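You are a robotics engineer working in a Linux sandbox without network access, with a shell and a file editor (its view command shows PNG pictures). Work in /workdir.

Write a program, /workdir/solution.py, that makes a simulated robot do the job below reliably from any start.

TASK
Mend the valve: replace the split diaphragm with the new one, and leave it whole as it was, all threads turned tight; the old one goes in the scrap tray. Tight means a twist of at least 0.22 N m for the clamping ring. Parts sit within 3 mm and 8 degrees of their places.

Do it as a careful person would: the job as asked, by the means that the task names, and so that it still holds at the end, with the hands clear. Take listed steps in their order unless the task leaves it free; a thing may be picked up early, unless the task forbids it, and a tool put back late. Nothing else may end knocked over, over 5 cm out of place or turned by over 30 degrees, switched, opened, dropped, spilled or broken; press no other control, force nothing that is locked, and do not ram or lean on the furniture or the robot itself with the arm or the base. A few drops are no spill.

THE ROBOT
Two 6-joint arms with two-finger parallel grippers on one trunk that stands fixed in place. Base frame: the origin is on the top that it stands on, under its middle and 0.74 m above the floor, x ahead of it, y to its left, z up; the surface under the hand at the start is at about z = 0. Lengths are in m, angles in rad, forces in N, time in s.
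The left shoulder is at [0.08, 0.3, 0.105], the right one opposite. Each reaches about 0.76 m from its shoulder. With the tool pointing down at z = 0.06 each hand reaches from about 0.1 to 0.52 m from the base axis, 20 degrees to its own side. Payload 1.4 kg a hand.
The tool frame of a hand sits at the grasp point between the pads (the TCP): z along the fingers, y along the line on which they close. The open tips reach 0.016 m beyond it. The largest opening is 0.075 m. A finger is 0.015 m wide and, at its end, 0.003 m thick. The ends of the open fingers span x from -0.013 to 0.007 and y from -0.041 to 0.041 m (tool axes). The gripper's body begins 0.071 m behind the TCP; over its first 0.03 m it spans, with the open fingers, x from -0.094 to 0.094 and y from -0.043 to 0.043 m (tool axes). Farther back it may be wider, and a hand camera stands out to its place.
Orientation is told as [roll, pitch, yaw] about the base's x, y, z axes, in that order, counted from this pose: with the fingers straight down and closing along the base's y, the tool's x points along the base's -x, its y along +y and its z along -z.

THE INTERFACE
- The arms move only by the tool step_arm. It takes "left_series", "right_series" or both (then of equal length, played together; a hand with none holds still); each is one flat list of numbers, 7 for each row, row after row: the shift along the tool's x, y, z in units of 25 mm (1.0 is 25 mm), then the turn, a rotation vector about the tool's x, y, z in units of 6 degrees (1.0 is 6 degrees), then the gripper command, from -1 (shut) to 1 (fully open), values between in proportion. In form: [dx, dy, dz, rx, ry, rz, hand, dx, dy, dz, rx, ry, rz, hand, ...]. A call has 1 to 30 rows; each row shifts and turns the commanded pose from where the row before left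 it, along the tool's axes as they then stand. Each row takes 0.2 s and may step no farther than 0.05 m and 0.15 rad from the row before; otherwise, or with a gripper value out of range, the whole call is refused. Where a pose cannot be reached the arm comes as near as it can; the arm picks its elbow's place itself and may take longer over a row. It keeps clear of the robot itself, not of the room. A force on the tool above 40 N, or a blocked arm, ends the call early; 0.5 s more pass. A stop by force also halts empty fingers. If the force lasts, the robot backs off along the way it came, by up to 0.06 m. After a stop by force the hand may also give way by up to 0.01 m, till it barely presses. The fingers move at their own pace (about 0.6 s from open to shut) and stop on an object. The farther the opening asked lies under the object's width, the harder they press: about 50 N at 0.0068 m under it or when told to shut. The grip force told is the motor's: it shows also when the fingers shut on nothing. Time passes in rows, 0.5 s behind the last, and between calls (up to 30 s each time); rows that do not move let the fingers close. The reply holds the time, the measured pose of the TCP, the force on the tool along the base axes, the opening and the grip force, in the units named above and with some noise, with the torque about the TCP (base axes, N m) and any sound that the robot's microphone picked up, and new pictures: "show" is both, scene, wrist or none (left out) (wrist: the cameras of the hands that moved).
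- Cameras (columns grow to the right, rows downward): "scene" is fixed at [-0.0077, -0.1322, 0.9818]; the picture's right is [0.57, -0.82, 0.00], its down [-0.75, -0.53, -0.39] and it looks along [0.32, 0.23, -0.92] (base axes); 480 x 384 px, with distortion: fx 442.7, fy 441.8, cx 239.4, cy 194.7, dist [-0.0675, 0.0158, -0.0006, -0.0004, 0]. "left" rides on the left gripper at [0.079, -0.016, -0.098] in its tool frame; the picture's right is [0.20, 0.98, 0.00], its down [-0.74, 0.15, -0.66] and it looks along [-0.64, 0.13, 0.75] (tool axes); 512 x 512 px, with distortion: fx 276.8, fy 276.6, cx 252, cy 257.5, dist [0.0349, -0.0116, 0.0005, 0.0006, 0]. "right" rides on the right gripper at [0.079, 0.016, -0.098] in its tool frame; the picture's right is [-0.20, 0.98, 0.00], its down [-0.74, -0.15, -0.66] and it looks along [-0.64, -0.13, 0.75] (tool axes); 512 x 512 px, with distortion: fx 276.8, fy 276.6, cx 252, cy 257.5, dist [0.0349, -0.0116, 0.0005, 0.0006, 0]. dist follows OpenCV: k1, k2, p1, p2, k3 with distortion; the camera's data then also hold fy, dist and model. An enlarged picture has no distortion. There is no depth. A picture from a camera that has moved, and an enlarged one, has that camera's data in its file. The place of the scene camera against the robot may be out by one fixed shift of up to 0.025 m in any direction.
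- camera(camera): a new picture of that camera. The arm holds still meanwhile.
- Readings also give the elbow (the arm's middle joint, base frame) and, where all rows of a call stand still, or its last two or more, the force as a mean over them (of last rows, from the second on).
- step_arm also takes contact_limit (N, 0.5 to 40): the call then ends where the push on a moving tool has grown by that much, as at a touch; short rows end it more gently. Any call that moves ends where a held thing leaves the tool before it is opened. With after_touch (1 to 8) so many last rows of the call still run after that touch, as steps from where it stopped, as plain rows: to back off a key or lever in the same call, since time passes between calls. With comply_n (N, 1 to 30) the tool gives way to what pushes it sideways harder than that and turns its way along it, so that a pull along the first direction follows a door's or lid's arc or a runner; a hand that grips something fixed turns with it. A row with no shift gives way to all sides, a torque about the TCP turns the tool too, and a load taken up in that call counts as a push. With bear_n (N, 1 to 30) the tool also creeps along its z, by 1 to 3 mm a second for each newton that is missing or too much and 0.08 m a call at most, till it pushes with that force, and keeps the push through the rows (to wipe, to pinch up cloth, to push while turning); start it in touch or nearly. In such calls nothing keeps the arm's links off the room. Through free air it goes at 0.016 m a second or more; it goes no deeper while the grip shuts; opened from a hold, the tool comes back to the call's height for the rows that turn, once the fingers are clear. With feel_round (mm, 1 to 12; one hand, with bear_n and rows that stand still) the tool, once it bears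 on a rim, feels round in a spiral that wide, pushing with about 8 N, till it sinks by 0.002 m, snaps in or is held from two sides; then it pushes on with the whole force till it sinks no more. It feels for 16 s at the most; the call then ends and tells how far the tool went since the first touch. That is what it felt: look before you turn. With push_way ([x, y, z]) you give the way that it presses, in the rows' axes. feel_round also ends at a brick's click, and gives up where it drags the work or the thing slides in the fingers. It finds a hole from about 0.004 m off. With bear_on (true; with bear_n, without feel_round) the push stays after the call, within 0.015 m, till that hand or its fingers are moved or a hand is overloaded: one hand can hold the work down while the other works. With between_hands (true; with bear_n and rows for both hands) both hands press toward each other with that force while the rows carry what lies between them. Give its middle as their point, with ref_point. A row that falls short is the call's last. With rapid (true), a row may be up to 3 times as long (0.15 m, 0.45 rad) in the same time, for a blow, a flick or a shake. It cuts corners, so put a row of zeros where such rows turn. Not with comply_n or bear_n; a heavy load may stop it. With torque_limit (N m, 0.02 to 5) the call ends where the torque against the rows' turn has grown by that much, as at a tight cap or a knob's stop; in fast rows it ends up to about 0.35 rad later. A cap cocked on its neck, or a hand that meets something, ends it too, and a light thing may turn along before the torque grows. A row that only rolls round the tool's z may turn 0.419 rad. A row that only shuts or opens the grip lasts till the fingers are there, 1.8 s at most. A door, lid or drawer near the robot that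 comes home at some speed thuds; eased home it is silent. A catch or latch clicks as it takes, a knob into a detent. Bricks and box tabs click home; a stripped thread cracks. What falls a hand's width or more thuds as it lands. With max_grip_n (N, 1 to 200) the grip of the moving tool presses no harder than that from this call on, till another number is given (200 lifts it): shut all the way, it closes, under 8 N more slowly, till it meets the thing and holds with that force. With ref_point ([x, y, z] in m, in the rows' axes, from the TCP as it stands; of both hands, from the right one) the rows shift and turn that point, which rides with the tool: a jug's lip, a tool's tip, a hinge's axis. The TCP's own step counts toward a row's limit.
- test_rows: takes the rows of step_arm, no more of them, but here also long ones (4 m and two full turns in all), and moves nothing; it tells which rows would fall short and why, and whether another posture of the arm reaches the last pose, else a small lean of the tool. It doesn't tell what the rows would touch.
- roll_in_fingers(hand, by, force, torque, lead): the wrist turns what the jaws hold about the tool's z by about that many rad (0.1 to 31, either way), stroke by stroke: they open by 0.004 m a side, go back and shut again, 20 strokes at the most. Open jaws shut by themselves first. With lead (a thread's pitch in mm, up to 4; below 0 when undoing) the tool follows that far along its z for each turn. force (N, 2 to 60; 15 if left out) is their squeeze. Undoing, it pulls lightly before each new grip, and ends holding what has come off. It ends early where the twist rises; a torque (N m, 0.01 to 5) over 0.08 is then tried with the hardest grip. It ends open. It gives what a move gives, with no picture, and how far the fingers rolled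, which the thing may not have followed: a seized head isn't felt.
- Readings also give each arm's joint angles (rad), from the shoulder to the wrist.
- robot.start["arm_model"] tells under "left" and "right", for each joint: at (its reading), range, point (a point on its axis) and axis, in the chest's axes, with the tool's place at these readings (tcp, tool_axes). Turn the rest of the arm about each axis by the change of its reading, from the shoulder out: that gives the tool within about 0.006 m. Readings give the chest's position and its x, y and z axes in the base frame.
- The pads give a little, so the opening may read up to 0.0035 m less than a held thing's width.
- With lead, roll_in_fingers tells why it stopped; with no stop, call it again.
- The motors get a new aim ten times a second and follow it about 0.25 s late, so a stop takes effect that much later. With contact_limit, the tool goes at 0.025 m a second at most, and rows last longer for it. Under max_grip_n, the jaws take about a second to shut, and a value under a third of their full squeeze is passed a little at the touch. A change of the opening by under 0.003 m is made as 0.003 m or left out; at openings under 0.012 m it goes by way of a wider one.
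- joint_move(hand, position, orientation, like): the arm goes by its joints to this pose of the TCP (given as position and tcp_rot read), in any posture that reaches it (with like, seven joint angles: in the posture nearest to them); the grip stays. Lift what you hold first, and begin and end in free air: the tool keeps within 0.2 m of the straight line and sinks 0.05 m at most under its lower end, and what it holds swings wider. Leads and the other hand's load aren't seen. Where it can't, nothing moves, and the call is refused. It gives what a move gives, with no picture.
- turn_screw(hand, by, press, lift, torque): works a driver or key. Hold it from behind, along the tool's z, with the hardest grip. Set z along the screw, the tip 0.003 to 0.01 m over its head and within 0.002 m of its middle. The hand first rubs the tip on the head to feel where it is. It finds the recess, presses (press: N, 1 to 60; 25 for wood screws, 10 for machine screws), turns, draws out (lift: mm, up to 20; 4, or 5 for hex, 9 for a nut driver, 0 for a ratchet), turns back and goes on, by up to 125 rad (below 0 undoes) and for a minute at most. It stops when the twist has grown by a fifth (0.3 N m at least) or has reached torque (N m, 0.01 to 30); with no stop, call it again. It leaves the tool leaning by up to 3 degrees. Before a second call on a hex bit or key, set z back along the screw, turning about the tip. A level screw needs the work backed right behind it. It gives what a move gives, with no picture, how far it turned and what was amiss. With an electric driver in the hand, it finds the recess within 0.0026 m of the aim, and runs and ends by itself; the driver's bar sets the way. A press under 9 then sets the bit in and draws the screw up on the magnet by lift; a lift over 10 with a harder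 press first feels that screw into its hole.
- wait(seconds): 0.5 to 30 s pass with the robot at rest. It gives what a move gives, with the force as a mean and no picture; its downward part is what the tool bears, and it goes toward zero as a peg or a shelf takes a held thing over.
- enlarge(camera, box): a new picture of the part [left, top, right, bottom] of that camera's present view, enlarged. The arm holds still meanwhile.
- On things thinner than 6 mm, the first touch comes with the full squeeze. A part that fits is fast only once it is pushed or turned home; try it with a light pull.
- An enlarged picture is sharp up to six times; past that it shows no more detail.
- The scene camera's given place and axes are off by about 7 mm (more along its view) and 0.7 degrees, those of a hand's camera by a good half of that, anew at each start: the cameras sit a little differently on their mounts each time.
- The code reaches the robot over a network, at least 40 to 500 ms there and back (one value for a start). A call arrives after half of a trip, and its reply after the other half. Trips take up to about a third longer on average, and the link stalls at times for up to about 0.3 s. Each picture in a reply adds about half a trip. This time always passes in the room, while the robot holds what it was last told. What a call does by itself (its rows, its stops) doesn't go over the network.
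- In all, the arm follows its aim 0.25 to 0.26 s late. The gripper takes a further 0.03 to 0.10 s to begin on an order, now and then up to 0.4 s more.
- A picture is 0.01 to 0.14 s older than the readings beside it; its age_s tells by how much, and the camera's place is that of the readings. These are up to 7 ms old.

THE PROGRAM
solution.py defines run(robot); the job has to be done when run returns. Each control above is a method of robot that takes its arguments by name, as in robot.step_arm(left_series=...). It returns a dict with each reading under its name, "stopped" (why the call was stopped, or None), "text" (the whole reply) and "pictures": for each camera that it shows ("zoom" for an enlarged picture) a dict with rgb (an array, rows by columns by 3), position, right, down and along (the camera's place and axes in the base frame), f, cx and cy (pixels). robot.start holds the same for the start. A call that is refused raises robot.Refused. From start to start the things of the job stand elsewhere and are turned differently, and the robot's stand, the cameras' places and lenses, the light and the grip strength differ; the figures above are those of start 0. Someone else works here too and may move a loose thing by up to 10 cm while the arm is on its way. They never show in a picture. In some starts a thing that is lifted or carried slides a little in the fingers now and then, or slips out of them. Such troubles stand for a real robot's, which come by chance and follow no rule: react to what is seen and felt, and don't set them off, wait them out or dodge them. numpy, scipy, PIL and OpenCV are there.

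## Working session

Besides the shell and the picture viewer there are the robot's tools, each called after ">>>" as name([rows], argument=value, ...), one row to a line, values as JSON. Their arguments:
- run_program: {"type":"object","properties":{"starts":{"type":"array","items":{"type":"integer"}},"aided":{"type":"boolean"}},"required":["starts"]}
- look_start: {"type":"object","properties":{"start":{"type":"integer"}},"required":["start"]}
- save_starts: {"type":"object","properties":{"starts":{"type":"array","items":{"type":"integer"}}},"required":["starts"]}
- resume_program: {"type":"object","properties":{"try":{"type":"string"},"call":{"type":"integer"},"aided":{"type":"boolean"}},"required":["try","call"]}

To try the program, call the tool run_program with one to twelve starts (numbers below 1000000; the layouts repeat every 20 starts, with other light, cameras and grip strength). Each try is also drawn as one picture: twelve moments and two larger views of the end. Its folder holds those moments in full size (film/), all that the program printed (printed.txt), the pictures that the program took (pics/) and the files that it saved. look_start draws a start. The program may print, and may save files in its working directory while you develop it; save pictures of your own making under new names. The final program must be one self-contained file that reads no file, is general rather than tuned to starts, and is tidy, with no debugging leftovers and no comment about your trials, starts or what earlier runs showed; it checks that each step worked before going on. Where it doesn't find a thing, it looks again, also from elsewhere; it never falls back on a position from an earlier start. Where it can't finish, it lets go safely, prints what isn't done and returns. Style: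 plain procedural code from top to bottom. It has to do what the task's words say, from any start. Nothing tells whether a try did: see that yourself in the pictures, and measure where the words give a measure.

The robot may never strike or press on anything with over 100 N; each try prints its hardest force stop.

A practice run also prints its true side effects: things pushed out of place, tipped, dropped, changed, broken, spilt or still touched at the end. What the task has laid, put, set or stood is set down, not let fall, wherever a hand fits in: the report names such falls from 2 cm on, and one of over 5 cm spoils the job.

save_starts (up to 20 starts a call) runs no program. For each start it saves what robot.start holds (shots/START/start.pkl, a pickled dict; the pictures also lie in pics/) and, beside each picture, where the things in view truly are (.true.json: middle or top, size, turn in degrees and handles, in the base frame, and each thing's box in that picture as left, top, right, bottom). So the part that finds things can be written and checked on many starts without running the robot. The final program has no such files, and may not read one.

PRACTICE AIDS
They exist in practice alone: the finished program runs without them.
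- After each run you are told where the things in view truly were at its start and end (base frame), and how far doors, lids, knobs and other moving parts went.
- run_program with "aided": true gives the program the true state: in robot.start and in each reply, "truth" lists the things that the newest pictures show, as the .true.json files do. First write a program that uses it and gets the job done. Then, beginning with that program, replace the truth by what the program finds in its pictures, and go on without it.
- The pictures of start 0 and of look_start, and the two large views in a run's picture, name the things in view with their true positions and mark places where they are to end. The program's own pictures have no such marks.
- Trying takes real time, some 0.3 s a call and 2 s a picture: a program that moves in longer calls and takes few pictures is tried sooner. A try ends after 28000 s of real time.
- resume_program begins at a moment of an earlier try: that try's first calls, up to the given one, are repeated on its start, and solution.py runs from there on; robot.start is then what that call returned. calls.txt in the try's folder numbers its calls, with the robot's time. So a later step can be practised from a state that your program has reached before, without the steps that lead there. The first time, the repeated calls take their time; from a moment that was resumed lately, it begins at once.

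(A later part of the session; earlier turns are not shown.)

```bash
cd /workdir && ls && wc -l src/*.py && cat build.sh && cat tail.py
```

```text
__pycache__
build.sh
bundle.py
core.py
core_job.py
core_vis.py
dev.py
draw.py
ed.py
exp.sh
hdr.py
idx.py
lg.sh
lib.py
lint.py
mont.py
old
pics
plan.py
py
runs
sheet.py
shots
show.py
snaps.py
solution.py
src
src_024
src_033
src_035
start0
t5.py
t6.py
tail.py
tune.py
u1.py
u2.py
u3.py
u4.py
v
vis.py
x1.py
  315 src/a_motion.py
  243 src/b_vision.py
  105 src/c_models.py
   60 src/d_maps.py
  343 src/e_look.py
  529 src/f_job.py
 1595 total
#!/bin/bash
# build.sh final | build.sh FIRST LAST [RESUME_RUN]
cd /workdir
if [ "$1" = final ]; then cat src/*.py > solution.py; else
R=None; if [ -n "$3" ]; then R="'/workdir/runs/$3/c$1.pkl'"; grep "^== $1 " runs/$3/log.txt; fi
(cat src/*.py tail.py; echo "FIRST,LAST,RESUME,KEEP=$1,$2,$R,${KEEP:-1}") > solution.py; fi
python -m py_compile solution.py

# ======== development tail
import sys,pickle,os,traceback,time
sys.path.insert(0,'/workdir')
np.set_printoptions(precision=4,suppress=True,linewidth=200,legacy='1.25')
exec(open('/workdir/draw.py').read())
DEV=SimpleNamespace(n=0,k=0,log=None,depth=0,job=None,stage='',truth={})
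def say(*a):
    print(*a,file=DEV.log,flush=True)
_print=print
def print(*a,**k):
    if 'file' not in k: _print('  PRINT',DEV.n,*a,file=DEV.log,flush=True)
    _print(*a,**k)
class Proxy:
    def __init__(s,robot): s._r=robot;s.start=robot.start;s.Refused=robot.Refused
    def __getattr__(s,name):
        f=getattr(s._r,name)
        def g(**kw):
            DEV.n+=1;r=f(**kw)
            odd={k:v for k,v in r.items() if not k.startswith(('left_','right_','chest','left joints','right joints')) and k not in('text','clock','pictures','truth','taken') and v is not None and 'times;' not in k}
            if odd: say(f'    [{DEV.n} {name}]',str(odd)[:300])
            for t in r.get('truth') or []: DEV.truth[t['name']]=t
            return r
        return g
def mm(x): return np.round(np.asarray(x)*1000,1)
def caller(k=2):
    f=sys._getframe(k);n=[]
    while f and len(n)<2 and f.f_code.co_name!='run':
        if not f.f_code.co_name.startswith(('<','w_')): n.append(f.f_code.co_name)
        f=f.f_back
    return '<'.join(n)
def state(arm):
    r=arm.reply;h=arm.hand
    return f"n={DEV.n} t={r['clock']:.0f} tip={mm(apply(tool_pose(arm),arm.tip))} F={r.get(h+'_mean force',r[h+'_wrist_force'])} Tz={r[h+'_wrist_torque'][2]} w={mm(arm.width)} pull={np.round((arm.aim-arm.q)*1000).astype(int)}"
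def wrap_fit(f):
    def w_fit(view,model,start,*a,**k):
        DEV.depth+=1
        try: res=f(view,model,start,*a,**k);T,share=res[:2]
        finally: DEV.depth-=1
        if DEV.depth==0:
            DEV.k+=1;g=start if not isinstance(start,list) else start[0];c=caller()
            say(f'  fit {DEV.k} n={DEV.n} {c} share={share:.2f} at={mm(T[:3,3])} tilt={tilt_of(T):.3f} off={mm(difference(g,T))}')
            cv2.imwrite(f"f{DEV.k:03d}.jpg",draw(view,getattr(model,"model",model),T,f'{DEV.k} {DEV.stage.replace("the ","")[-14:]} {c.split("<")[0][:13]} {share:.2f}'))
            if KEEP: pickle.dump(dict(png=cv2.imencode('.png',view.lens['rgb'])[1],lens={a:b for a,b in view.lens.items() if a!='rgb'},white=DEV.job.white,pose=view.pose,screens=view.screens,T=T,guess=g,stage=DEV.stage,by=c,share=share,truth=dict(DEV.truth),valve=DEV.job.valve,mount=DEV.job.mount),open(f'f{DEV.k:03d}.pkl','wb'))
        return res
    return w_fit
fit=wrap_fit(fit);locate=wrap_fit(locate);recognise=wrap_fit(recognise)
_move=move
def move(arm,T,*a,**k):
    _move(arm,T,*a,**k)
    say(f'    move {caller()} err={mm(apply(tool_pose(arm),arm.tip)-apply(T,arm.tip))}',state(arm))
def wrap_state(f):
    def w_state(arm,*a,**k):
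        r=f(arm,*a,**k);say(f'   {f.__name__} {caller()}',[x for x in a if np.isscalar(x)],'' if r is None else mm(r),state(arm));return r
    return w_state
for _n in ('set_fingers','bear','relax','descend'): globals()[_n]=wrap_state(globals()[_n])
_twist=twist_of
def twist_of(arm,*a):
    t=_twist(arm,*a);say(f'   twist {t:.3f} roll={arm.q[5]:.3f}',state(arm));return t
def keep(job,part,T,name):
    view=look(job,part.model,T,0.02);DEV.k+=1
    cv2.imwrite(f'f{DEV.k:03d}.jpg',draw(view,None,None,f'{DEV.k} {name}'))
    pickle.dump(dict(png=cv2.imencode('.png',view.lens['rgb'])[1],lens={a:b for a,b in view.lens.items() if a!='rgb'},white=DEV.job.white,pose=view.pose,screens=view.screens,T=T,guess=T,stage=name,by='keep',share=0,truth=dict(DEV.truth),valve=DEV.job.valve,mount=DEV.job.mount),open(f'f{DEV.k:03d}.pkl','wb'))
def refresh(job,rb):
    fresh=new_job(rb)
    for k,v in vars(fresh.arm).items(): vars(job.arm).setdefault(k,v)
    for k,v in vars(fresh).items(): vars(job).setdefault(k,v)
    for n in 'cap coil ring tube old new'.split():
        p=getattr(job,n);vars(p).update({k:v for k,v in vars(getattr(fresh,n)).items() if k not in('pose','held','yaw') and not (k=='side' and hasattr(p,k))})
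        if np.isscalar(p.pose): p.pose=None
def checkpoint(job,name):
    rb=job.arm.robot;job.arm.robot=None;pickle.dump((DEV.n,DEV.k,job),open(name,'wb'));job.arm.robot=rb
def run(robot):
    DEV.log=open('log.txt','w');rb=Proxy(robot)
    if RESUME: DEV.n,DEV.k,job=pickle.load(open(RESUME,'rb'));job.arm.robot=rb;refresh(job,SimpleNamespace(start=pickle.load(open('/workdir/shots/0/start.pkl','rb'))))
    else: job=new_job(rb)
    DEV.job=job;t0=time.time()
    for i,(name,step,*args) in enumerate(list_steps(job)):
        if i<FIRST or i>LAST: continue
        DEV.stage=name;checkpoint(job,f'c{i}.pkl');say(f'== {i} {name} call {DEV.n} real {time.time()-t0:.0f}')
        try: attempt(job,name,step,*args)
        except Exception as e:
            say(traceback.format_exc());print('FAILED',i,name,repr(e));break
    checkpoint(job,'end.pkl');say('end call',DEV.n);print('calls',DEV.n,'real',round(time.time()-t0))
```

```bash
cd /workdir && cat src/a_motion.py src/b_vision.py
```

```text
"""Mend the solenoid valve: take it apart, swap the diaphragm and put it together again.

The left hand does the work. Its camera measures the valve and each part by their outlines,
which also calibrates the arm. Lengths are in m, angles in rad; poses are 4 x 4 matrices.
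"""
from collections import namedtuple
from contextlib import suppress
from types import SimpleNamespace

import cv2
import numpy as np
from numpy.linalg import inv, norm
from scipy.optimize import least_squares
from scipy.spatial.transform import Rotation

UP = np.array([0.0, 0.0, 1.0])
DOWN = np.diag([-1.0, 1.0, -1.0])                 # the tool's axes with the fingers straight down
PAD = np.array([0.001, 0.0, 0.007])               # the middle of the pads, in the tool frame
FULL_OPEN = 0.075
JOINTS = [0, 1, 3, 4, 5, 6]                       # the readings that belong to real joints
STIFFNESS = np.array([80, 80, 80, 10, 10, 10])    # N m per rad
FRICTION = np.array([7, 16, 16, 10, 10, 10]) / 1000   # how far a joint trails its aim, until measured
LEAST_STEP = np.array([3, 4, 4, 0, 0, 0]) / 1000      # the big joints stick in smaller steps


class Mishap(Exception):
    """A step did not work, but may be tried again."""


class Trouble(Exception):
    """The job cannot go on."""


# ---------------------------------------------------------------- frames

def turn(vector):
    return cv2.Rodrigues(np.array(vector, float))[0]


def frame(R=np.eye(3), point=(0, 0, 0)):
    T = np.eye(4)
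    T[:3, :3], T[:3, 3] = R, point
    return T


def shift(x=0.0, y=0.0, z=0.0):
    return frame(point=(x, y, z))


def spin(angle):
    return frame(turn([0, 0, angle]))


def turn_about(point, vector):
    R = turn(vector)
    return frame(R, point - R @ point)


def apply(T, points):
    return np.asarray(points, float) @ T[:3, :3].T + T[:3, 3]


def rotation_vector(R):
    return Rotation.from_matrix(R).as_rotvec()


def nearest_rotation(axes):
    U, _, Vt = np.linalg.svd(np.transpose(axes))
    return U @ Vt


def difference(A, B):
    """Shift and turn, along the base axes, that take pose A to pose B."""
    return np.r_[B[:3, 3] - A[:3, 3], rotation_vector(B[:3, :3] @ A[:3, :3].T)]


def wrap(angle):
    return (angle + np.pi) % (2 * np.pi) - np.pi


def yaw_of(T):
    return np.arctan2(-T[0, 1], T[1, 1])


def tilt_of(T):
    return np.arccos(np.clip(T[2, 2], -1, 1))


def hand_pose(point, yaw, lean, roll=0.0):
    """Tool pose with the pads at the point and the fingers down; the lean tips them forward."""
    return frame(turn(yaw * UP) @ turn([0, -lean, 0]) @ turn(roll * UP) @ DOWN, point) @ shift(*-PAD)


# ---------------------------------------------------------------- the arm's kinematics

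def new_arm(robot, hand):
    model, chest = robot.start["arm_model"][hand], np.array(robot.start["chest position"])
    axes = np.array(model["axis"])[JOINTS]
    arm = SimpleNamespace(
        robot=robot, hand=hand, home=np.array(model["at"])[JOINTS], range=np.array(model["range"])[JOINTS],
        points=np.array(model["point"])[JOINTS] + chest, axes=axes / norm(axes, axis=1)[:, None],
        tool=frame(nearest_rotation(model["tool_axes"]), np.array(model["tcp"]) + chest),
        bias=np.zeros(6), lag=np.array([-FRICTION, FRICTION]), opening=FULL_OPEN, tip=PAD, heard="")
    take_readings(arm, robot.start)
    arm.aim = arm.q.copy()
    return arm


def forward(arm, q):
    """The tool's pose at these joint angles, and its Jacobian."""
    T, axes, points = np.eye(4), [], []
    for axis, point, angle in zip(arm.axes, arm.points, q - arm.home):
        axes.append(T[:3, :3] @ axis)
        points.append(apply(T, point))
        T = T @ turn_about(point, axis * angle)
    T = T @ arm.tool
    return T, np.vstack([np.cross(axes, T[:3, 3] - points).T, np.transpose(axes)])


def inverse(arm, T, q):
    """Joint angles near q for the pose T, or None."""
    for _ in range(40):
        now, J = forward(arm, q)
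        error = difference(now, T)
        if np.abs(error).max() < 1e-6:
            return q
        step = np.linalg.solve(J.T @ J + 1e-6 * np.eye(6), J.T @ error)
        q = q + step * min(1, 0.3 / np.abs(step).max())
    return None


def take_readings(arm, reply):
    hand = arm.hand
    R = Rotation.from_euler("xyz", reply[hand + "_tcp_rot"]).as_matrix() @ DOWN
    rough = np.array(reply[hand + "_joint angles"])[JOINTS]
    fine = inverse(arm, frame(R, reply[hand + "_position"]), rough)
    arm.q = rough if fine is None else fine
    arm.width = reply[hand + "_width"]
    arm.reply = reply


def tool_pose(arm):
    """Where the tool truly is: the joints' readings are off by their bias."""
    return forward(arm, arm.q + arm.bias)[0]


def polar(arm, point):
    """Distance, bearing and height of a point, seen from the arm's first joint."""
    x, y = np.asarray(point)[:2] - arm.points[0, :2]
    return np.array([np.hypot(x, y), np.arctan2(y, x), point[2]])


def from_polar(arm, distance, bearing, height):
    return np.r_[arm.points[0, :2] + distance * np.array([np.cos(bearing), np.sin(bearing)]), height]


def bearing_of(arm, T):
    return polar(arm, T[:3, 3])[1]


def joints_for(arm, T, margin=0.0):
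    """Joint readings at which the tool truly stands at T, or None where it is out of reach."""
    q = inverse(arm, T, np.r_[bearing_of(arm, T) * arm.axes[0, 2], arm.home[1:]])
    if q is None or (q - arm.bias < arm.range[:, 0] + margin).any() or (q - arm.bias > arm.range[:, 1] - margin).any():
        return None
    return q - arm.bias


def hand_points(width):
    """Points on the outside of the fingertips (8), the fingers, the gripper's body, the camera and the wrist, in the tool frame."""
    sections = [(-0.012, 0.003, 0.016), (-0.018, 0.006, 0.0), (-0.025, 0.008, -0.014), (-0.038, 0.016, -0.032),
                (-0.052, 0.023, -0.051), (-0.07, 0.04, -0.075)]
    fingers = [[x, side * (width / 2 + y), z] for back, y, z in sections for x in np.linspace(back, 0.007, 4) for side in (1, -1)]
    body = [[x, y, -0.06] for x in np.linspace(-0.1, -0.03, 4) for y in np.linspace(-0.04, 0.04, 4)]
    camera = [[x, y, z] for x, z in [(0.066, -0.11), (0.094, -0.085), (0.116, -0.111), (0.088, -0.136)] for y in (-0.04, -0.018, 0.004)]
    wrist = [[x, 0, z] for x in (-0.035, 0.035) for z in (-0.14, -0.18, -0.22)]
    return np.array(fingers + body + camera + wrist)


def within_reach(arm, *poses, margin=0.04):
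    """Whether the arm reaches all the poses, with the hand clear of its own foot and shoulder."""
    for T in poses:
        points = apply(T, hand_points(0.06))
        crowded = norm(points[:, :2] - arm.points[0, :2], axis=1) < np.interp(points[:, 2], [0.06, 0.08, 0.165, 0.235], [0.095, 0.077, 0.077, 0])
        if crowded.any() or polar(arm, T[:3, 3])[0] < 0.115 or joints_for(arm, T, margin) is None:
            return False
    return True


# ---------------------------------------------------------------- moving

def play(arm, aims, rest=3, **options):
    """Send joint aims as rows, and then as many rows that stand still."""
    poses = [forward(arm, arm.aim)[0]]
    for q in aims:
        q = np.clip(q, arm.range[:, 0] + 0.003, arm.range[:, 1] - 0.003)
        step = difference(poses[-1], forward(arm, q)[0])
        count = 1 + int(max(norm(step[:3]) / 0.04, norm(step[3:]) / 0.14))
        poses += [forward(arm, between)[0] for between in np.linspace(arm.aim, q, count + 1)[1:]]
        arm.aim = q
    poses += [poses[-1]] * rest
    steps = [inv(before) @ after for before, after in zip(poses, poses[1:])]
    rows = [np.r_[step[:3, 3] / 0.025, rotation_vector(step[:3, :3]) / np.radians(6), 2 * arm.opening / FULL_OPEN - 1]
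            for step in steps]
    for first in range(0, len(rows), 30):
        series = {arm.hand + "_series": np.concatenate(rows[first:first + 30]).tolist()}
        try:
            take_readings(arm, arm.robot.step_arm(**series, **options))
            reason = arm.reply["stopped"] or ("out of reach" in arm.reply["text"] and "the arm fell short")
            arm.heard += str(arm.reply.get("heard", ""))
        except arm.robot.Refused as refusal:
            reason = str(refusal)
        if reason:
            aim_where_it_is(arm)
            raise Mishap(reason)


def aim_where_it_is(arm):
    """Give the arm an absolute aim, since a stop leaves its aim unknown."""
    T = forward(arm, arm.q)[0]
    arm.aim = arm.q.copy()
    take_readings(arm, arm.robot.joint_move(
        hand=arm.hand, position=T[:3, 3].tolist(), like=arm.reply[arm.hand + "_joint angles"],
        orientation=Rotation.from_matrix(T[:3, :3] @ DOWN).as_euler("xyz").tolist()))


def goal_joints(arm, T):
    """Joint readings for T, in which the wrist makes up for steps too small for the big joints."""
    q = joints_for(arm, T)
    if q is None:
        raise Mishap("a pose is out of reach")
    q = np.where(np.abs(q - arm.q) < LEAST_STEP, arm.q, q)
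    now, J = forward(arm, q + arm.bias)
    levers = J[:3, 3:5] + np.cross(J[3:, 3:5].T, now[:3, :3] @ arm.tip).T
    q[3:5] += np.linalg.solve(levers[:2], (apply(T, arm.tip) - apply(now, arm.tip))[:2])
    return q


def path_to(arm, T, speed):
    """Joint readings, row by row, on a way to T that is straight in distance, bearing and height."""
    goal = goal_joints(arm, T)
    start, end = (polar(arm, forward(arm, q + arm.bias)[0][:3, 3]) for q in (arm.q, goal))
    length = norm((end - start) * [1, max(start[0], end[0]), 1])
    count = 1 + int(max(length / speed, np.abs(goal - arm.q).max() / 0.9) / 0.2 * 1.5)
    path = [arm.q]
    for share in (1 - np.cos(np.pi * np.arange(1, count) / count)) / 2:
        q = arm.q + arm.bias + share * (goal - arm.q)
        straight = inverse(arm, frame(forward(arm, q)[0][:3, :3], from_polar(arm, *(start + share * (end - start)))), q)
        path.append((q if straight is None else straight) - arm.bias)
    return np.array(path + [goal])


def lead(arm, path):
    """Aims that run ahead of a path by the lag that each joint's friction causes."""
    ways = np.sign(np.diff(path, axis=0)) * (np.ptp(path, axis=0) > 0.0006)
    idle = np.clip(arm.aim - arm.q, *(arm.lag.mean(0) + 0.7 * (arm.lag - arm.lag.mean(0))))
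    return path[1:] + np.where(ways > 0, arm.lag[1], np.where(ways < 0, arm.lag[0], idle)), ways[-1]


def move(arm, T, speed=0.15, free=True, **options):
    """Go to T. In free air, the joints' lag at the end is noted for the next move."""
    aims, ways = lead(arm, path_to(arm, T, speed))
    play(arm, aims, **options)
    if free:
        lag = np.clip(arm.aim - arm.q, -0.05, 0.05)
        arm.lag += 0.7 * np.array([ways < 0, ways > 0]) * (lag - arm.lag)


def settle(arm, T, within=0.0005):
    """Bring the tip of the tool, or of what it holds, closely to where it is at T."""
    for _ in range(6):
        now = tool_pose(arm)
        off = apply(T, arm.tip) - apply(now, arm.tip)
        if norm(off[:2]) < within and abs(off[2]) < 0.002 and norm(difference(now, T)[3:]) < 0.02:
            break
        move(arm, T, speed=0.04)


def descend(arm, T, beyond=0.0, step=0.006):
    """Lower the tool in short steps to T, or that far beyond, until something holds it up.

    Returns how far above T it came to rest.
    """
    goal = height = tool_pose(arm)[2, 3] - T[2, 3]
    while height > 0.002 - beyond and goal > -0.008 - beyond:
        goal -= np.clip(goal + beyond, 0.003, step)
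        move(arm, shift(z=goal) @ T, speed=0.03, free=False)
        height = tool_pose(arm)[2, 3] - T[2, 3]
        if height - goal > 0.003 and arm.reply[arm.hand + "_mean force"][2] > 3.5:
            break
    return height


def bear(arm, force=0.0, twist=0.0):
    """Push straight down with that force and twist clockwise, however the joints give."""
    J, wrench = forward(arm, arm.q + arm.bias)[1], np.array([0, 0, -force, 0, 0, -twist])
    way = np.linalg.solve(J, np.sign(wrench) * [0, 0, 0.002, 0, 0, 0.03])
    aims, _ = lead(arm, np.array([arm.q, arm.q + way]))
    play(arm, np.linspace(arm.aim, aims[0] - way + J.T @ wrench / STIFFNESS, 4)[1:])


def relax(arm):
    """Stop pushing on whatever the tool touches."""
    play(arm, np.linspace(arm.aim, arm.q + arm.lag.mean(0), 3)[1:], rest=2)


def holds(arm):
    return arm.width > 0.006


def set_fingers(arm, opening, force=200):
    arm.opening = min(opening, FULL_OPEN)
    play(arm, [], rest=4, max_grip_n=force)


# ---------------------------------------------------------------- outlines and solids
# An outline has a row for each edge point: the point, the edge's direction, the way to its inner
# side, two ways that both have to face the eye, the colour of its inner side and, for the flank
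# of a cylinder, the radius. A solid is convex and has a row for each of its planes. A profile
# lists the radii and heights of the corners of a convex turned piece, from the bottom up.

DARK, SLATE, BRASS = (-1 / 3,) * 3, (-1.2, -0.2, 0.9), (0.6, 0.4, -1)
RED, BLUE, ANY = (1, -0.5, -0.5), (-0.8, -0.2, 1), (0, 0, 0)


def edge_rows(points, along, inward, facing, colour, radius=0.0):
    columns = [np.broadcast_to(column, points.shape) for column in (points, along, inward, facing[0], facing[-1], colour)]
    return np.column_stack(columns + [np.full(len(points), radius)])


def spokes(count):
    angles = np.arange(count) * 2 * np.pi / count
    return np.column_stack([np.cos(angles), np.sin(angles), np.zeros(count)])


def circle(radius, z, colour, *facing, inward=(-1, 0)):
    """A circle about the z axis. Its ways are given by their outward and upward parts."""
    out = spokes(max(10, int(2 * np.pi * radius / 0.0014)))
    points, inward, *facing = (outward * out + upward * UP for outward, upward in [(radius, z), inward, *facing])
    return edge_rows(points, np.cross(UP, out), inward, facing, colour)


def segment(start, end, inward, colour, facing=(0, 0, 0), radius=0.0):
    way = np.subtract(end, start)
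    points = np.linspace(start, end, max(2, int(norm(way) / 0.0016)))
    return edge_rows(points, way / norm(way), inward, [facing], colour, radius)


def flanks(radius, start, end, colour):
    """Both sides of a cylinder, as the eye sees them."""
    return np.vstack([segment(start, end, UP, colour, radius=sign * radius) for sign in (1, -1)])


def faces(profile):
    """The outward normals of a profile's faces, with its flat bottom and top."""
    ways = np.diff([(0, profile[0][1]), *profile, (0, profile[-1][1])], axis=0)
    return ways[:, ::-1] * [1, -1] / norm(ways, axis=1)[:, None]


def silhouette(profile, colour):
    """The edges at which a turned piece stands out against what is behind it."""
    normals, edges = faces(profile), []
    for (radius, z), lower, upper in zip(profile, normals, normals[1:]):
        edges += [circle(radius, z, colour, lower, -upper, inward=lower[::-1] * [1, -1]),
                  circle(radius, z, colour, upper, -lower, inward=upper[::-1] * [-1, 1])]
    walls = [flanks(radius, (bottom + 0.001) * UP, (top - 0.001) * UP, colour)
             for (radius, bottom), (other, top) in zip(profile, profile[1:]) if radius == other and top - bottom > 0.004]
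    return np.vstack(edges + walls)


def drum(profile):
    """A solid that lies just inside a turned piece."""
    return np.unique([[*(outward * out + upward * UP), 0.0003 - 0.98 * outward * radius - upward * z]
                      for (outward, upward), (radius, z) in zip(faces(profile), [profile[0], *profile]) for out in spokes(16)], axis=0)


def block(low, high):
    return np.vstack([np.column_stack([-np.eye(3), low]), np.column_stack([np.eye(3), np.negative(high)])])


def box_points(low, high, count):
    return np.stack(np.meshgrid(*np.linspace(low, high, count).T), -1).reshape(-1, 3)


def new_model(edges, solids, hull=None):
    return SimpleNamespace(edges=np.vstack(edges), solids=solids, hull=hull)


def turned_model(pieces, creases):
    """The model of a part that is made of turned pieces, each a profile with its colour, and has more edges on its faces."""
    hull = np.vstack([radius * spokes(24) + z * UP for profile, _ in pieces for radius, z in profile])
    return new_model([silhouette(*piece) for piece in pieces] + creases, [drum(profile) for profile, _ in pieces], hull)


def placed_edges(edges, T):
    directions = edges[:, 3:15].reshape(-1, 4, 3) @ T[:3, :3].T
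    return np.column_stack([apply(T, edges[:, :3]), directions.reshape(-1, 12), edges[:, 15:]])


def placed_solids(solids, T, margin=0.0):
    return [(planes - margin * norm(planes[:, :3], axis=1)[:, None] * [0, 0, 0, 1]) @ inv(T) for planes in solids]


def hidden(points, eye, solids):
    """Which points have one of the solids between them and the eye."""
    result = np.zeros(points.shape[:-1], bool)
    for planes in solids:
        here, there = points @ planes[:, :3].T + planes[:, 3], planes[:, :3] @ eye + planes[:, 3]
        crossing = here / (here - there + 1e-12)
        enters = np.where(here > 0, np.where(there > 0, 2, crossing), 0).max(-1)
        result |= enters < np.where(there > 0, crossing, 1).min(-1)
    return result


# ---------------------------------------------------------------- pictures

# A fit has the share of the outline that lies on edges, and as its score how many more of its points do than do not.
Fit = namedtuple("Fit", "pose share score")


def camera_pose(picture):
    return frame(nearest_rotation([picture["right"], picture["down"], picture["along"]]), picture["position"])


def white_of(pixels):
    """The colour of the grey top, taken from the brighter half of these pixels."""
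    pixels = pixels.reshape(-1, 3).astype(np.float32) + 1
    pixels = pixels[pixels.sum(1) >= np.median(pixels.sum(1))]
    hues = pixels / pixels.sum(1, keepdims=True)
    off = np.abs(hues - np.median(hues, 0)).sum(1)
    return np.median(pixels[off <= np.median(off)], 0)


def new_view(picture, pose, white, solids=()):
    """A picture in which the top is white, with its grain, the camera's pose and the solids that block its sight."""
    image = picture["rgb"] / np.float32(white)
    grain = np.median(np.abs(np.diff(image.mean(2), axis=0)))
    return SimpleNamespace(image=image, grain=grain, lens=picture, pose=pose, screens=list(solids))


def project(view, points):
    X = apply(inv(view.pose), points)
    x, y = (X[..., k] / np.maximum(X[..., 2], 1e-3) for k in (0, 1))
    if "dist" in view.lens:
        k1, k2, p1, p2, k3 = view.lens["dist"]
        r2 = np.minimum(x * x + y * y, 2.5)
        k = 1 + k1 * r2 + k2 * r2 ** 2 + k3 * r2 ** 3
        x, y = x * k + 2 * p1 * x * y + p2 * (r2 + 2 * x * x), y * k + p1 * (r2 + 2 * y * y) + 2 * p2 * x * y
    return np.stack([view.lens["f"] * x + view.lens["cx"], view.lens.get("fy", view.lens["f"]) * y + view.lens["cy"]], -1)


def in_picture(view, uv):
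    return ((uv > 3) & (uv < np.array(view.image.shape[1::-1]) - 4)).all(-1)


def pixels_per_metre(view, T):
    return view.lens["f"] / norm(T[:3, 3] - view.pose[:3, 3])


def sample(image, uv):
    grid = np.clip(uv, -10, 2000).reshape(len(uv), -1, 2).astype(np.float32)
    return cv2.remap(image, grid, None, cv2.INTER_LINEAR, borderMode=cv2.BORDER_REPLICATE).reshape(*uv.shape[:-1], 3)


def outline(view, model, T):
    """The edge points that the view shows of a model at T, thinned out where they crowd.

    Returns the points, their pixels, inward normals and colours, and the share of the outline that is in sight.
    """
    eye, edges = view.pose[:3, 3], placed_edges(model.edges, T)
    facing = (edges[:, 9:15].reshape(-1, 2, 3) * (eye - edges[:, None, :3])).sum(2).min(1) >= 0
    points, along, inward, _, colour, radius = np.split(edges[facing], [3, 6, 9, 15, 18], axis=1)
    across = np.cross(along, eye - points)
    distance = norm(across, axis=1, keepdims=True)
    sine = np.minimum(np.abs(radius) / distance, 1)
    out = (sine * np.cross(across, along) + np.sign(radius) * np.sqrt(1 - sine ** 2) * across) / distance
    points, inward = points + np.abs(radius) * out, np.where(radius != 0, -out, inward)
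    exposed = ~hidden(points, eye, placed_solids(model.solids, T))
    uv = project(view, points)
    seen = exposed & in_picture(view, uv) & ~hidden(points, eye, view.screens)
    normals = (project(view, points + 1e-4 * along) - uv)[:, ::-1] * [-1, 1]
    normals *= np.sign(((project(view, points + 1e-4 * inward) - uv) * normals).sum(1))[:, None]
    normals /= norm(normals, axis=1, keepdims=True) + 1e-12
    cells = np.round(uv[seen] / max(2, 0.0013 * pixels_per_metre(view, T))) @ [1, 1000]
    apart = np.flatnonzero(seen)[np.unique(cells, return_index=True)[1]]
    return points[apart], uv[apart], normals[apart], colour[apart], seen.sum() / exposed.sum()


def edge_strength(contrast, colour):
    """How much more of its colour an edge's inner side has than its outer side."""
    return np.where(np.abs(colour).sum(-1) > 0, (contrast * colour).sum(-1), norm(contrast, axis=-1) / 1.7)


def nearest_edges(view, uv, normals, colour, reach, length):
    """For each outline point, the distance along its normal to an edge in the picture, and a weight."""
    steps = np.arange(-reach - 3, reach + 3.01, 0.5)
    beside = np.arange(-length, length + 1)[:, None] * (normals[:, ::-1] * [-1, 1])[:, None, None]
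    profiles = sample(view.image, uv[:, None, None] + steps[:, None, None] * normals[:, None, None] + beside).mean(2)
    kernel = np.arange(-6, 7) / 2 * np.exp(-np.arange(-6, 7) ** 2 / 8)
    slopes = np.lib.stride_tricks.sliding_window_view(profiles, 13, axis=1) @ (2 * kernel / np.abs(kernel).sum())
    strength, steps = edge_strength(slopes, colour[:, None]), steps[7:-7]
    before, here, after = strength[:, :-2], strength[:, 1:-1], strength[:, 2:]
    peaks = np.where((here > before) & (here >= after) & (here > max(0.02, 2 * view.grain)), here, 0)
    best = np.arange(len(uv)), (np.sqrt(peaks) * np.exp(-0.5 * (steps / (0.6 * reach)) ** 2)).argmax(1)
    between = 0.25 * (before - after) / np.minimum(before - 2 * here + after, -1e-9)
    return steps[best[1]] + np.clip(between[best], -0.25, 0.25), np.minimum(peaks[best] / 0.08, 1)


def fit(view, model, start, spread, reach):
    """Move a model from the start pose onto the picture's edges, from as far as the reach.

    The spread is the expected error along and about the model's axes.
    """
    def pose(x):
        return start @ frame(turn(x[3:]), x[:3])

    scale = pixels_per_metre(view, start)
    close = max(1.2, 0.0003 * scale)
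    x, prior = np.zeros(6), np.diag(np.square(1.5 * close / np.array(spread)))
    for pixels in np.ceil(np.geomspace(max(3, reach * scale), max(3, 1.5 * close), 5)):
        points, uv, normals, colour, shown = outline(view, model, pose(x))
        if shown < 0.25:
            return Fit(start, 0.0, -np.inf)
        distances, weights = nearest_edges(view, uv, normals, colour, pixels, round(2 * close))
        own = apply(inv(pose(x)), points)
        J = np.column_stack([((project(view, apply(pose(x + 1e-5 * e), own)) - uv) * normals).sum(1) / 1e-5
                             for e in np.eye(6)])
        step = np.zeros(6)
        for tolerance in np.geomspace(pixels, max(0.6 * close, pixels / 6), 6):
            trust = weights / (1 + ((distances - J @ step) / tolerance) ** 2) ** 2
            step = np.linalg.solve(J.T @ (J * trust[:, None]) + prior, J.T @ (trust * distances) - prior @ x)
        x = x + step
    on_edge = (np.abs(distances - J @ step) < close) & (weights > 0)
    return Fit(pose(x), on_edge.mean() * min(1, shown / 0.45), on_edge.sum() - (~on_edge).sum())


def level_grid(radius, step):
    ticks = np.arange(-int(radius / step), int(radius / step) + 1) * step
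    return np.array([[x, y, 0] for x in ticks for y in ticks])


def locate(view, model, guesses, radius, spread, step=0.0015):
    """Search round each guess, level and within the radius, and return the best fit of the most promising poses."""
    blur = max(1, 0.5 * step * pixels_per_metre(view, guesses[len(guesses) // 2]))
    image, offsets, found = cv2.GaussianBlur(view.image, (0, 0), blur), level_grid(radius, step), []
    for guess in guesses:
        points, _, normals, colour, shown = outline(view, model, guess)
        if shown > 0.25:
            uv, across = project(view, points + offsets[:, None]), 1.2 * blur * normals
            along = across[:, ::-1] * [-1, 1]
            strength = edge_strength(sample(image, uv + across) - sample(image, uv - across), colour)
            clutter = np.abs(edge_strength(sample(image, uv + along) - sample(image, uv - along), colour))
            scores = (np.tanh(strength / 0.1) - 0.7 * np.tanh(clutter / 0.1) - 0.1).sum(1)
            found.append((scores.max(), shift(*offsets[scores.argmax()]) @ guess))
    fits = [fit(view, model, T, spread, 1.5 * step) for _, T in sorted(found, key=lambda pair: -pair[0])[:6]]
    return max(fits, key=lambda found: found.score, default=Fit(guesses[0], 0.0, -np.inf))
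```

```bash
cd /workdir && cat src/c_models.py src/d_maps.py
```

```text
# ---------------------------------------------------------------- the shapes of the things

ABOVE, BELOW, BESIDE, BEVEL = (0, 1), (0, -1), (1, 0), (1, 1)     # the ways that a turned piece's faces look
LUG = (-0.008, 0.018, 0.0085), (0.008, 0.026, 0.028)              # the coil's lug, from corner to corner


def finger_model(width):
    edges, solids = [], []
    for side in (1, -1):
        tip, knee, root = (np.array([x, side * (width / 2 + y), z]) for x, y, z in
                           [(0.006, 0.00298, 0.013), (0.00624, 0.00774, -0.01409), (0.00639, 0.02322, -0.051)])
        edges += [segment(a + 0.06 * (b - a), a + 0.88 * (b - a), [0, -side, 0], DARK) for a, b in [(tip, knee), (knee, root)]]
        edges.append(segment(tip - [0, side * 0.0023, 0], tip - [0, side * 0.0017, 0], -UP, DARK))
        common = [[1, 0, 0, -0.0065], [0, -side, 0, width / 2], [-1, 0, 0.75, -0.014], [0, 0, 1, -0.0135]]
        solids += [np.array(common + [[0, side, 0.176, -width / 2 - 0.0053], [0, 0, -1, -0.016]]),
                   np.array(common + [[0, side, 0.42, -width / 2 - 0.002], [0, 0, -1, -0.1], [0, 0, 1, 0.013]])]
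    return new_model(edges, solids)


def body_model():
    """The valve's body on its base plate, with the ports along x. A label hides a long side's lower edge."""
    edges, solids = [], [drum([(0.021, 0.01), (0.021, 0.039)])]
    for side in (1, -1):
        edges += [segment([side * 0.085, -0.051, z], [side * 0.085, 0.051, z], [-side, 0, 0], SLATE, [facing * side, 0, 0])[::3]
                  for z, facing in [(0.005, 1), (PLATE_TOP, -1)]]
        edges += [segment([a, side * 0.0551, z], [b, side * 0.0551, z], [0, -side, 0], SLATE, [0, facing * side, 0])[::3]
                  for a, b, z, facing in [(-0.081, -0.058, 0.005, 1), (0.058, 0.081, 0.005, 1), (-0.081, 0.081, PLATE_TOP, -1)]]
        edges.append(flanks(0.01032, [side * 0.052, 0, 0.0258], [side * 0.063, 0, 0.0258], BRASS))
        edges += [placed_edges(circle(0.00126, 0.0409, DARK, ABOVE), shift(side * 0.03855, y)) for y in (0.01704, -0.01704)]
        solids += placed_solids([drum([(0.0103, 0), (0.0103, 0.068)])], frame(turn([0, side * np.pi / 2, 0]), (0, 0, 0.0258)))
        solids += placed_solids([block([-0.0045, -0.022, 0], [0.0045, 0.022, 0.039])], shift(side * 0.0385))
    return new_model(edges, solids)


def cap_model():
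    return turned_model([([(0.012, 0), (0.01275, 0.0007), (0.01275, 0.0127), (0.0114, 0.014)], RED)],
                        [circle(0.0063, 0, DARK, BELOW)])


def coil_model():
    """The coil has steel washers at both ends, its lug toward +y and its label toward -y."""
    winding = [(0.0184, 0.0018), (0.019, 0.0024), (0.019, 0.0342), (0.0184, 0.0348)]
    model = turned_model([([(0.017, 0), (0.017, 0.0366)], ANY), (winding, DARK)],
                         [circle(0.017, 0.0017, DARK, BELOW, BESIDE, inward=ABOVE), circle(0.00845, 0.0009, DARK, BELOW),
                          circle(0.017, 0.0349, DARK, ABOVE, BESIDE, inward=BELOW), circle(0.00845, 0.0357, DARK, ABOVE)])
    model.solids = [drum(winding), block(*LUG)]
    model.hull = np.vstack([model.hull, box_points(*LUG, 2)])
    return model


def ring_model():
    return turned_model([([(0.0245, 0.0002), (0.0245, 0.0192), (0.0237, 0.02)], BRASS)],
                        [circle(0.022, 0, ANY, BELOW), circle(0.0089, 0.02, ANY, ABOVE), circle(0.0237, 0.02, ANY, ABOVE, BESIDE)])


def tube_model():
    flange, stem = [(0.01945, 0.0004), (0.01945, 0.0035)], [(0.008, 0.002), (0.008, 0.0472), (0.0068, 0.0484)]
    tip = [(0.005, 0.047), (0.005, 0.0568), (0.0038, 0.058)]
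    return turned_model([(flange, ANY), (stem, ANY), (tip, ANY)],
                        [circle(0.008, 0, ANY, BELOW), circle(*flange[0], ANY, BELOW, BESIDE), circle(*flange[1], ANY, ABOVE, BESIDE),
                         circle(*stem[1], ANY, BESIDE, BEVEL), circle(*tip[1], ANY, BESIDE, BEVEL), circle(*tip[2], ANY, ABOVE, BEVEL)])


def diaphragm_model(colour):
    disc, washer = [(0.0165, 0.0003), (0.0165, 0.003), (0.0158, 0.0038)], [(0.009, 0.003), (0.009, 0.0049)]
    stem = [(0.0056, 0.003), (0.0056, 0.0265), (0.0041, 0.028)]
    return turned_model([(disc, colour), (washer, ANY), (stem, ANY)],
                        [circle(*washer[1], ANY, ABOVE, BESIDE), circle(*stem[1], ANY, BESIDE, BEVEL), circle(*stem[2], ANY, ABOVE, BEVEL)])


def new_part(name, model, seat, width, grip, tilts=(0, np.pi / 2, np.pi)):
    """The seat is the height of its bottom in the valve, and the pads grip it that far above its bottom.

    The tilts are those at which it can rest: upright, lying and perhaps upside down.
    """
    return SimpleNamespace(name=name, model=model, seat=seat, width=width, grip=grip, tilts=tilts,
                           height=model.hull[:, 2].max(), pose=None, held=None, yaw=0.0, side=np.pi / 2)


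PLATE_TOP, BODY_TOP, TRAY_FLOOR, TRAY_TOP, SCRAP_TOP = 0.0145, 0.048, 0.004, 0.012, 0.028
PLATE_SIZE, TRAY_SIZE, SCRAP_SIZE = np.array([[0.17, 0.11], [0.24, 0.21], [0.13, 0.11]])
BODY = body_model()


def turn_coil(view, model, T):
    """The coil's pose, turned about its axis until its bright label and its dark lug match the view.

    Also returns how clearly the label's bold line is the upper one: below zero, the coil is upside down.
    """
    def lightness(points):
        points = apply(T, points)
        uv, solids = project(view, points), view.screens + placed_solids(model.solids[:1], T)
        seen = in_picture(view, uv) & ~hidden(points, view.pose[:3, 3], solids)
        return seen * np.clip((sample(view.image, uv).mean(2) - 0.42) / 0.15, -1, 1)

    ways, eye = spokes(180), apply(inv(T), view.pose[:3, 3])
    wall = lightness(0.019 * ways[:, None] + np.linspace(0.0108, 0.0258, 30)[:, None] * UP)
    wall[ways @ eye < 0.019 + 0.12 * norm(eye[:2])] = 0
    lug = lightness([apply(spin(np.arctan2(-x, y)), box_points(*LUG, 6)) for x, y, _ in ways])
    label = ways @ ways.T < -np.cos(1.05)
    scores = label @ wall.mean(1) - 20 * np.maximum(lug, 0).mean(1)
    x, y, _ = np.exp(4 * (scores - scores.max())) @ ways
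    return T @ spin(np.arctan2(-x, y)), label[scores.argmax()] @ (wall[:, :15] - wall[:, 15:]).mean(1)


# ---------------------------------------------------------------- maps of the top

CELL = 0.0025
CELLS = np.stack(np.meshgrid(np.arange(0, 0.66, CELL), np.arange(-0.42, 0.7, CELL), [0.0], indexing="ij"), -1)[:, :, 0]


def top_view(view, height):
    """For each cell at that height: whether the view shows it, its brightness, warmth and redness."""
    points, eye = CELLS + height * UP, view.pose[:3, 3]
    uv = project(view, points)
    seen = in_picture(view, uv) & (norm(points - eye, axis=2) < 2.2 * (eye[2] - height))
    seen[seen] = ~hidden(points[seen], eye, view.screens)
    r, g, b = cv2.split(sample(cv2.GaussianBlur(view.image, (0, 0), 1), uv))
    total = r + g + b + 0.05
    return seen, total / 3, (r - b) / total, (r - g) / total


def find_rectangle(evidence, size):
    """The pose of the rectangle that a map of +1 (yes), -1 (no) and 0 (not seen) bears out best, or None."""
    ticks = np.arange(-int(0.75 * size[0] / CELL), int(0.75 * size[0] / CELL) + 1) * CELL
    x, y = np.meshgrid(ticks, ticks, indexing="ij")
    best, least = None, 0.45
    for yaw in np.arange(0, np.pi, 0.05):
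        c, s = np.cos(yaw), np.sin(yaw)
        inside = (np.abs(c * x + s * y) < size[0] / 2) & (np.abs(c * y - s * x) < size[1] / 2)
        scores = cv2.filter2D(np.float32(evidence), -1, np.float32(inside / inside.sum()), borderType=cv2.BORDER_CONSTANT)
        if scores.max() > least:
            best, least = shift(*CELLS.reshape(-1, 3)[scores.argmax()]) @ spin(yaw), scores.max()
    return best


def depth_inside(T, size, points):
    """How far points lie inside a rectangle at T."""
    return (size / 2 - np.abs(apply(inv(T), points)[..., :2])).min(-1)


def standouts(view, near):
    """Places on the top, the nearer ones first, at which the view shows something with edges all round."""
    smooth = cv2.GaussianBlur(view.image, (0, 0), 1.2)
    slopes = np.array(np.gradient(smooth, axis=(0, 1)))
    slopes /= np.sqrt(np.square(slopes).sum((0, 3), keepdims=True) + 0.02 ** 2)
    xx, xy, yy = (cv2.GaussianBlur((slopes[i] * slopes[j]).sum(2), (0, 0), 13) for i, j in [(0, 0), (0, 1), (1, 1)])
    roundness = (xx + yy) / 2 - np.hypot((xx - yy) / 2, xy)
    seen = top_view(view, 0.012)[0]
    strength = seen * sample(cv2.merge([roundness] * 3), project(view, CELLS + 0.012 * UP))[..., 0]
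    peaks = CELLS[(strength > 0.02) & (strength == cv2.dilate(strength, np.ones((13, 13))))]
    return peaks[norm(peaks - near, axis=1).argsort()][:12]


def spot_valve(view, spread):
    """The valve's pose, where the view shows a red cap over a dark base plate, or None."""
    seen, _, _, redness = top_view(view, 0.108)
    count, labels = cv2.connectedComponents(np.uint8(seen & (redness > 0.12)))
    blobs = [CELLS[labels == k] for k in range(1, count)]
    found = [locate(view, BODY, [shift(*blob.mean(0)) @ spin(yaw) for yaw in np.arange(0, np.pi, 0.07)], 0.021, spread, 0.0035)
             for blob in blobs if 0.00025 < len(blob) * CELL ** 2 < 0.0015]
    best = max(found, key=lambda found: found.share, default=Fit(None, 0.0, 0))
    return best.pose if best.share > 0.6 else None
```

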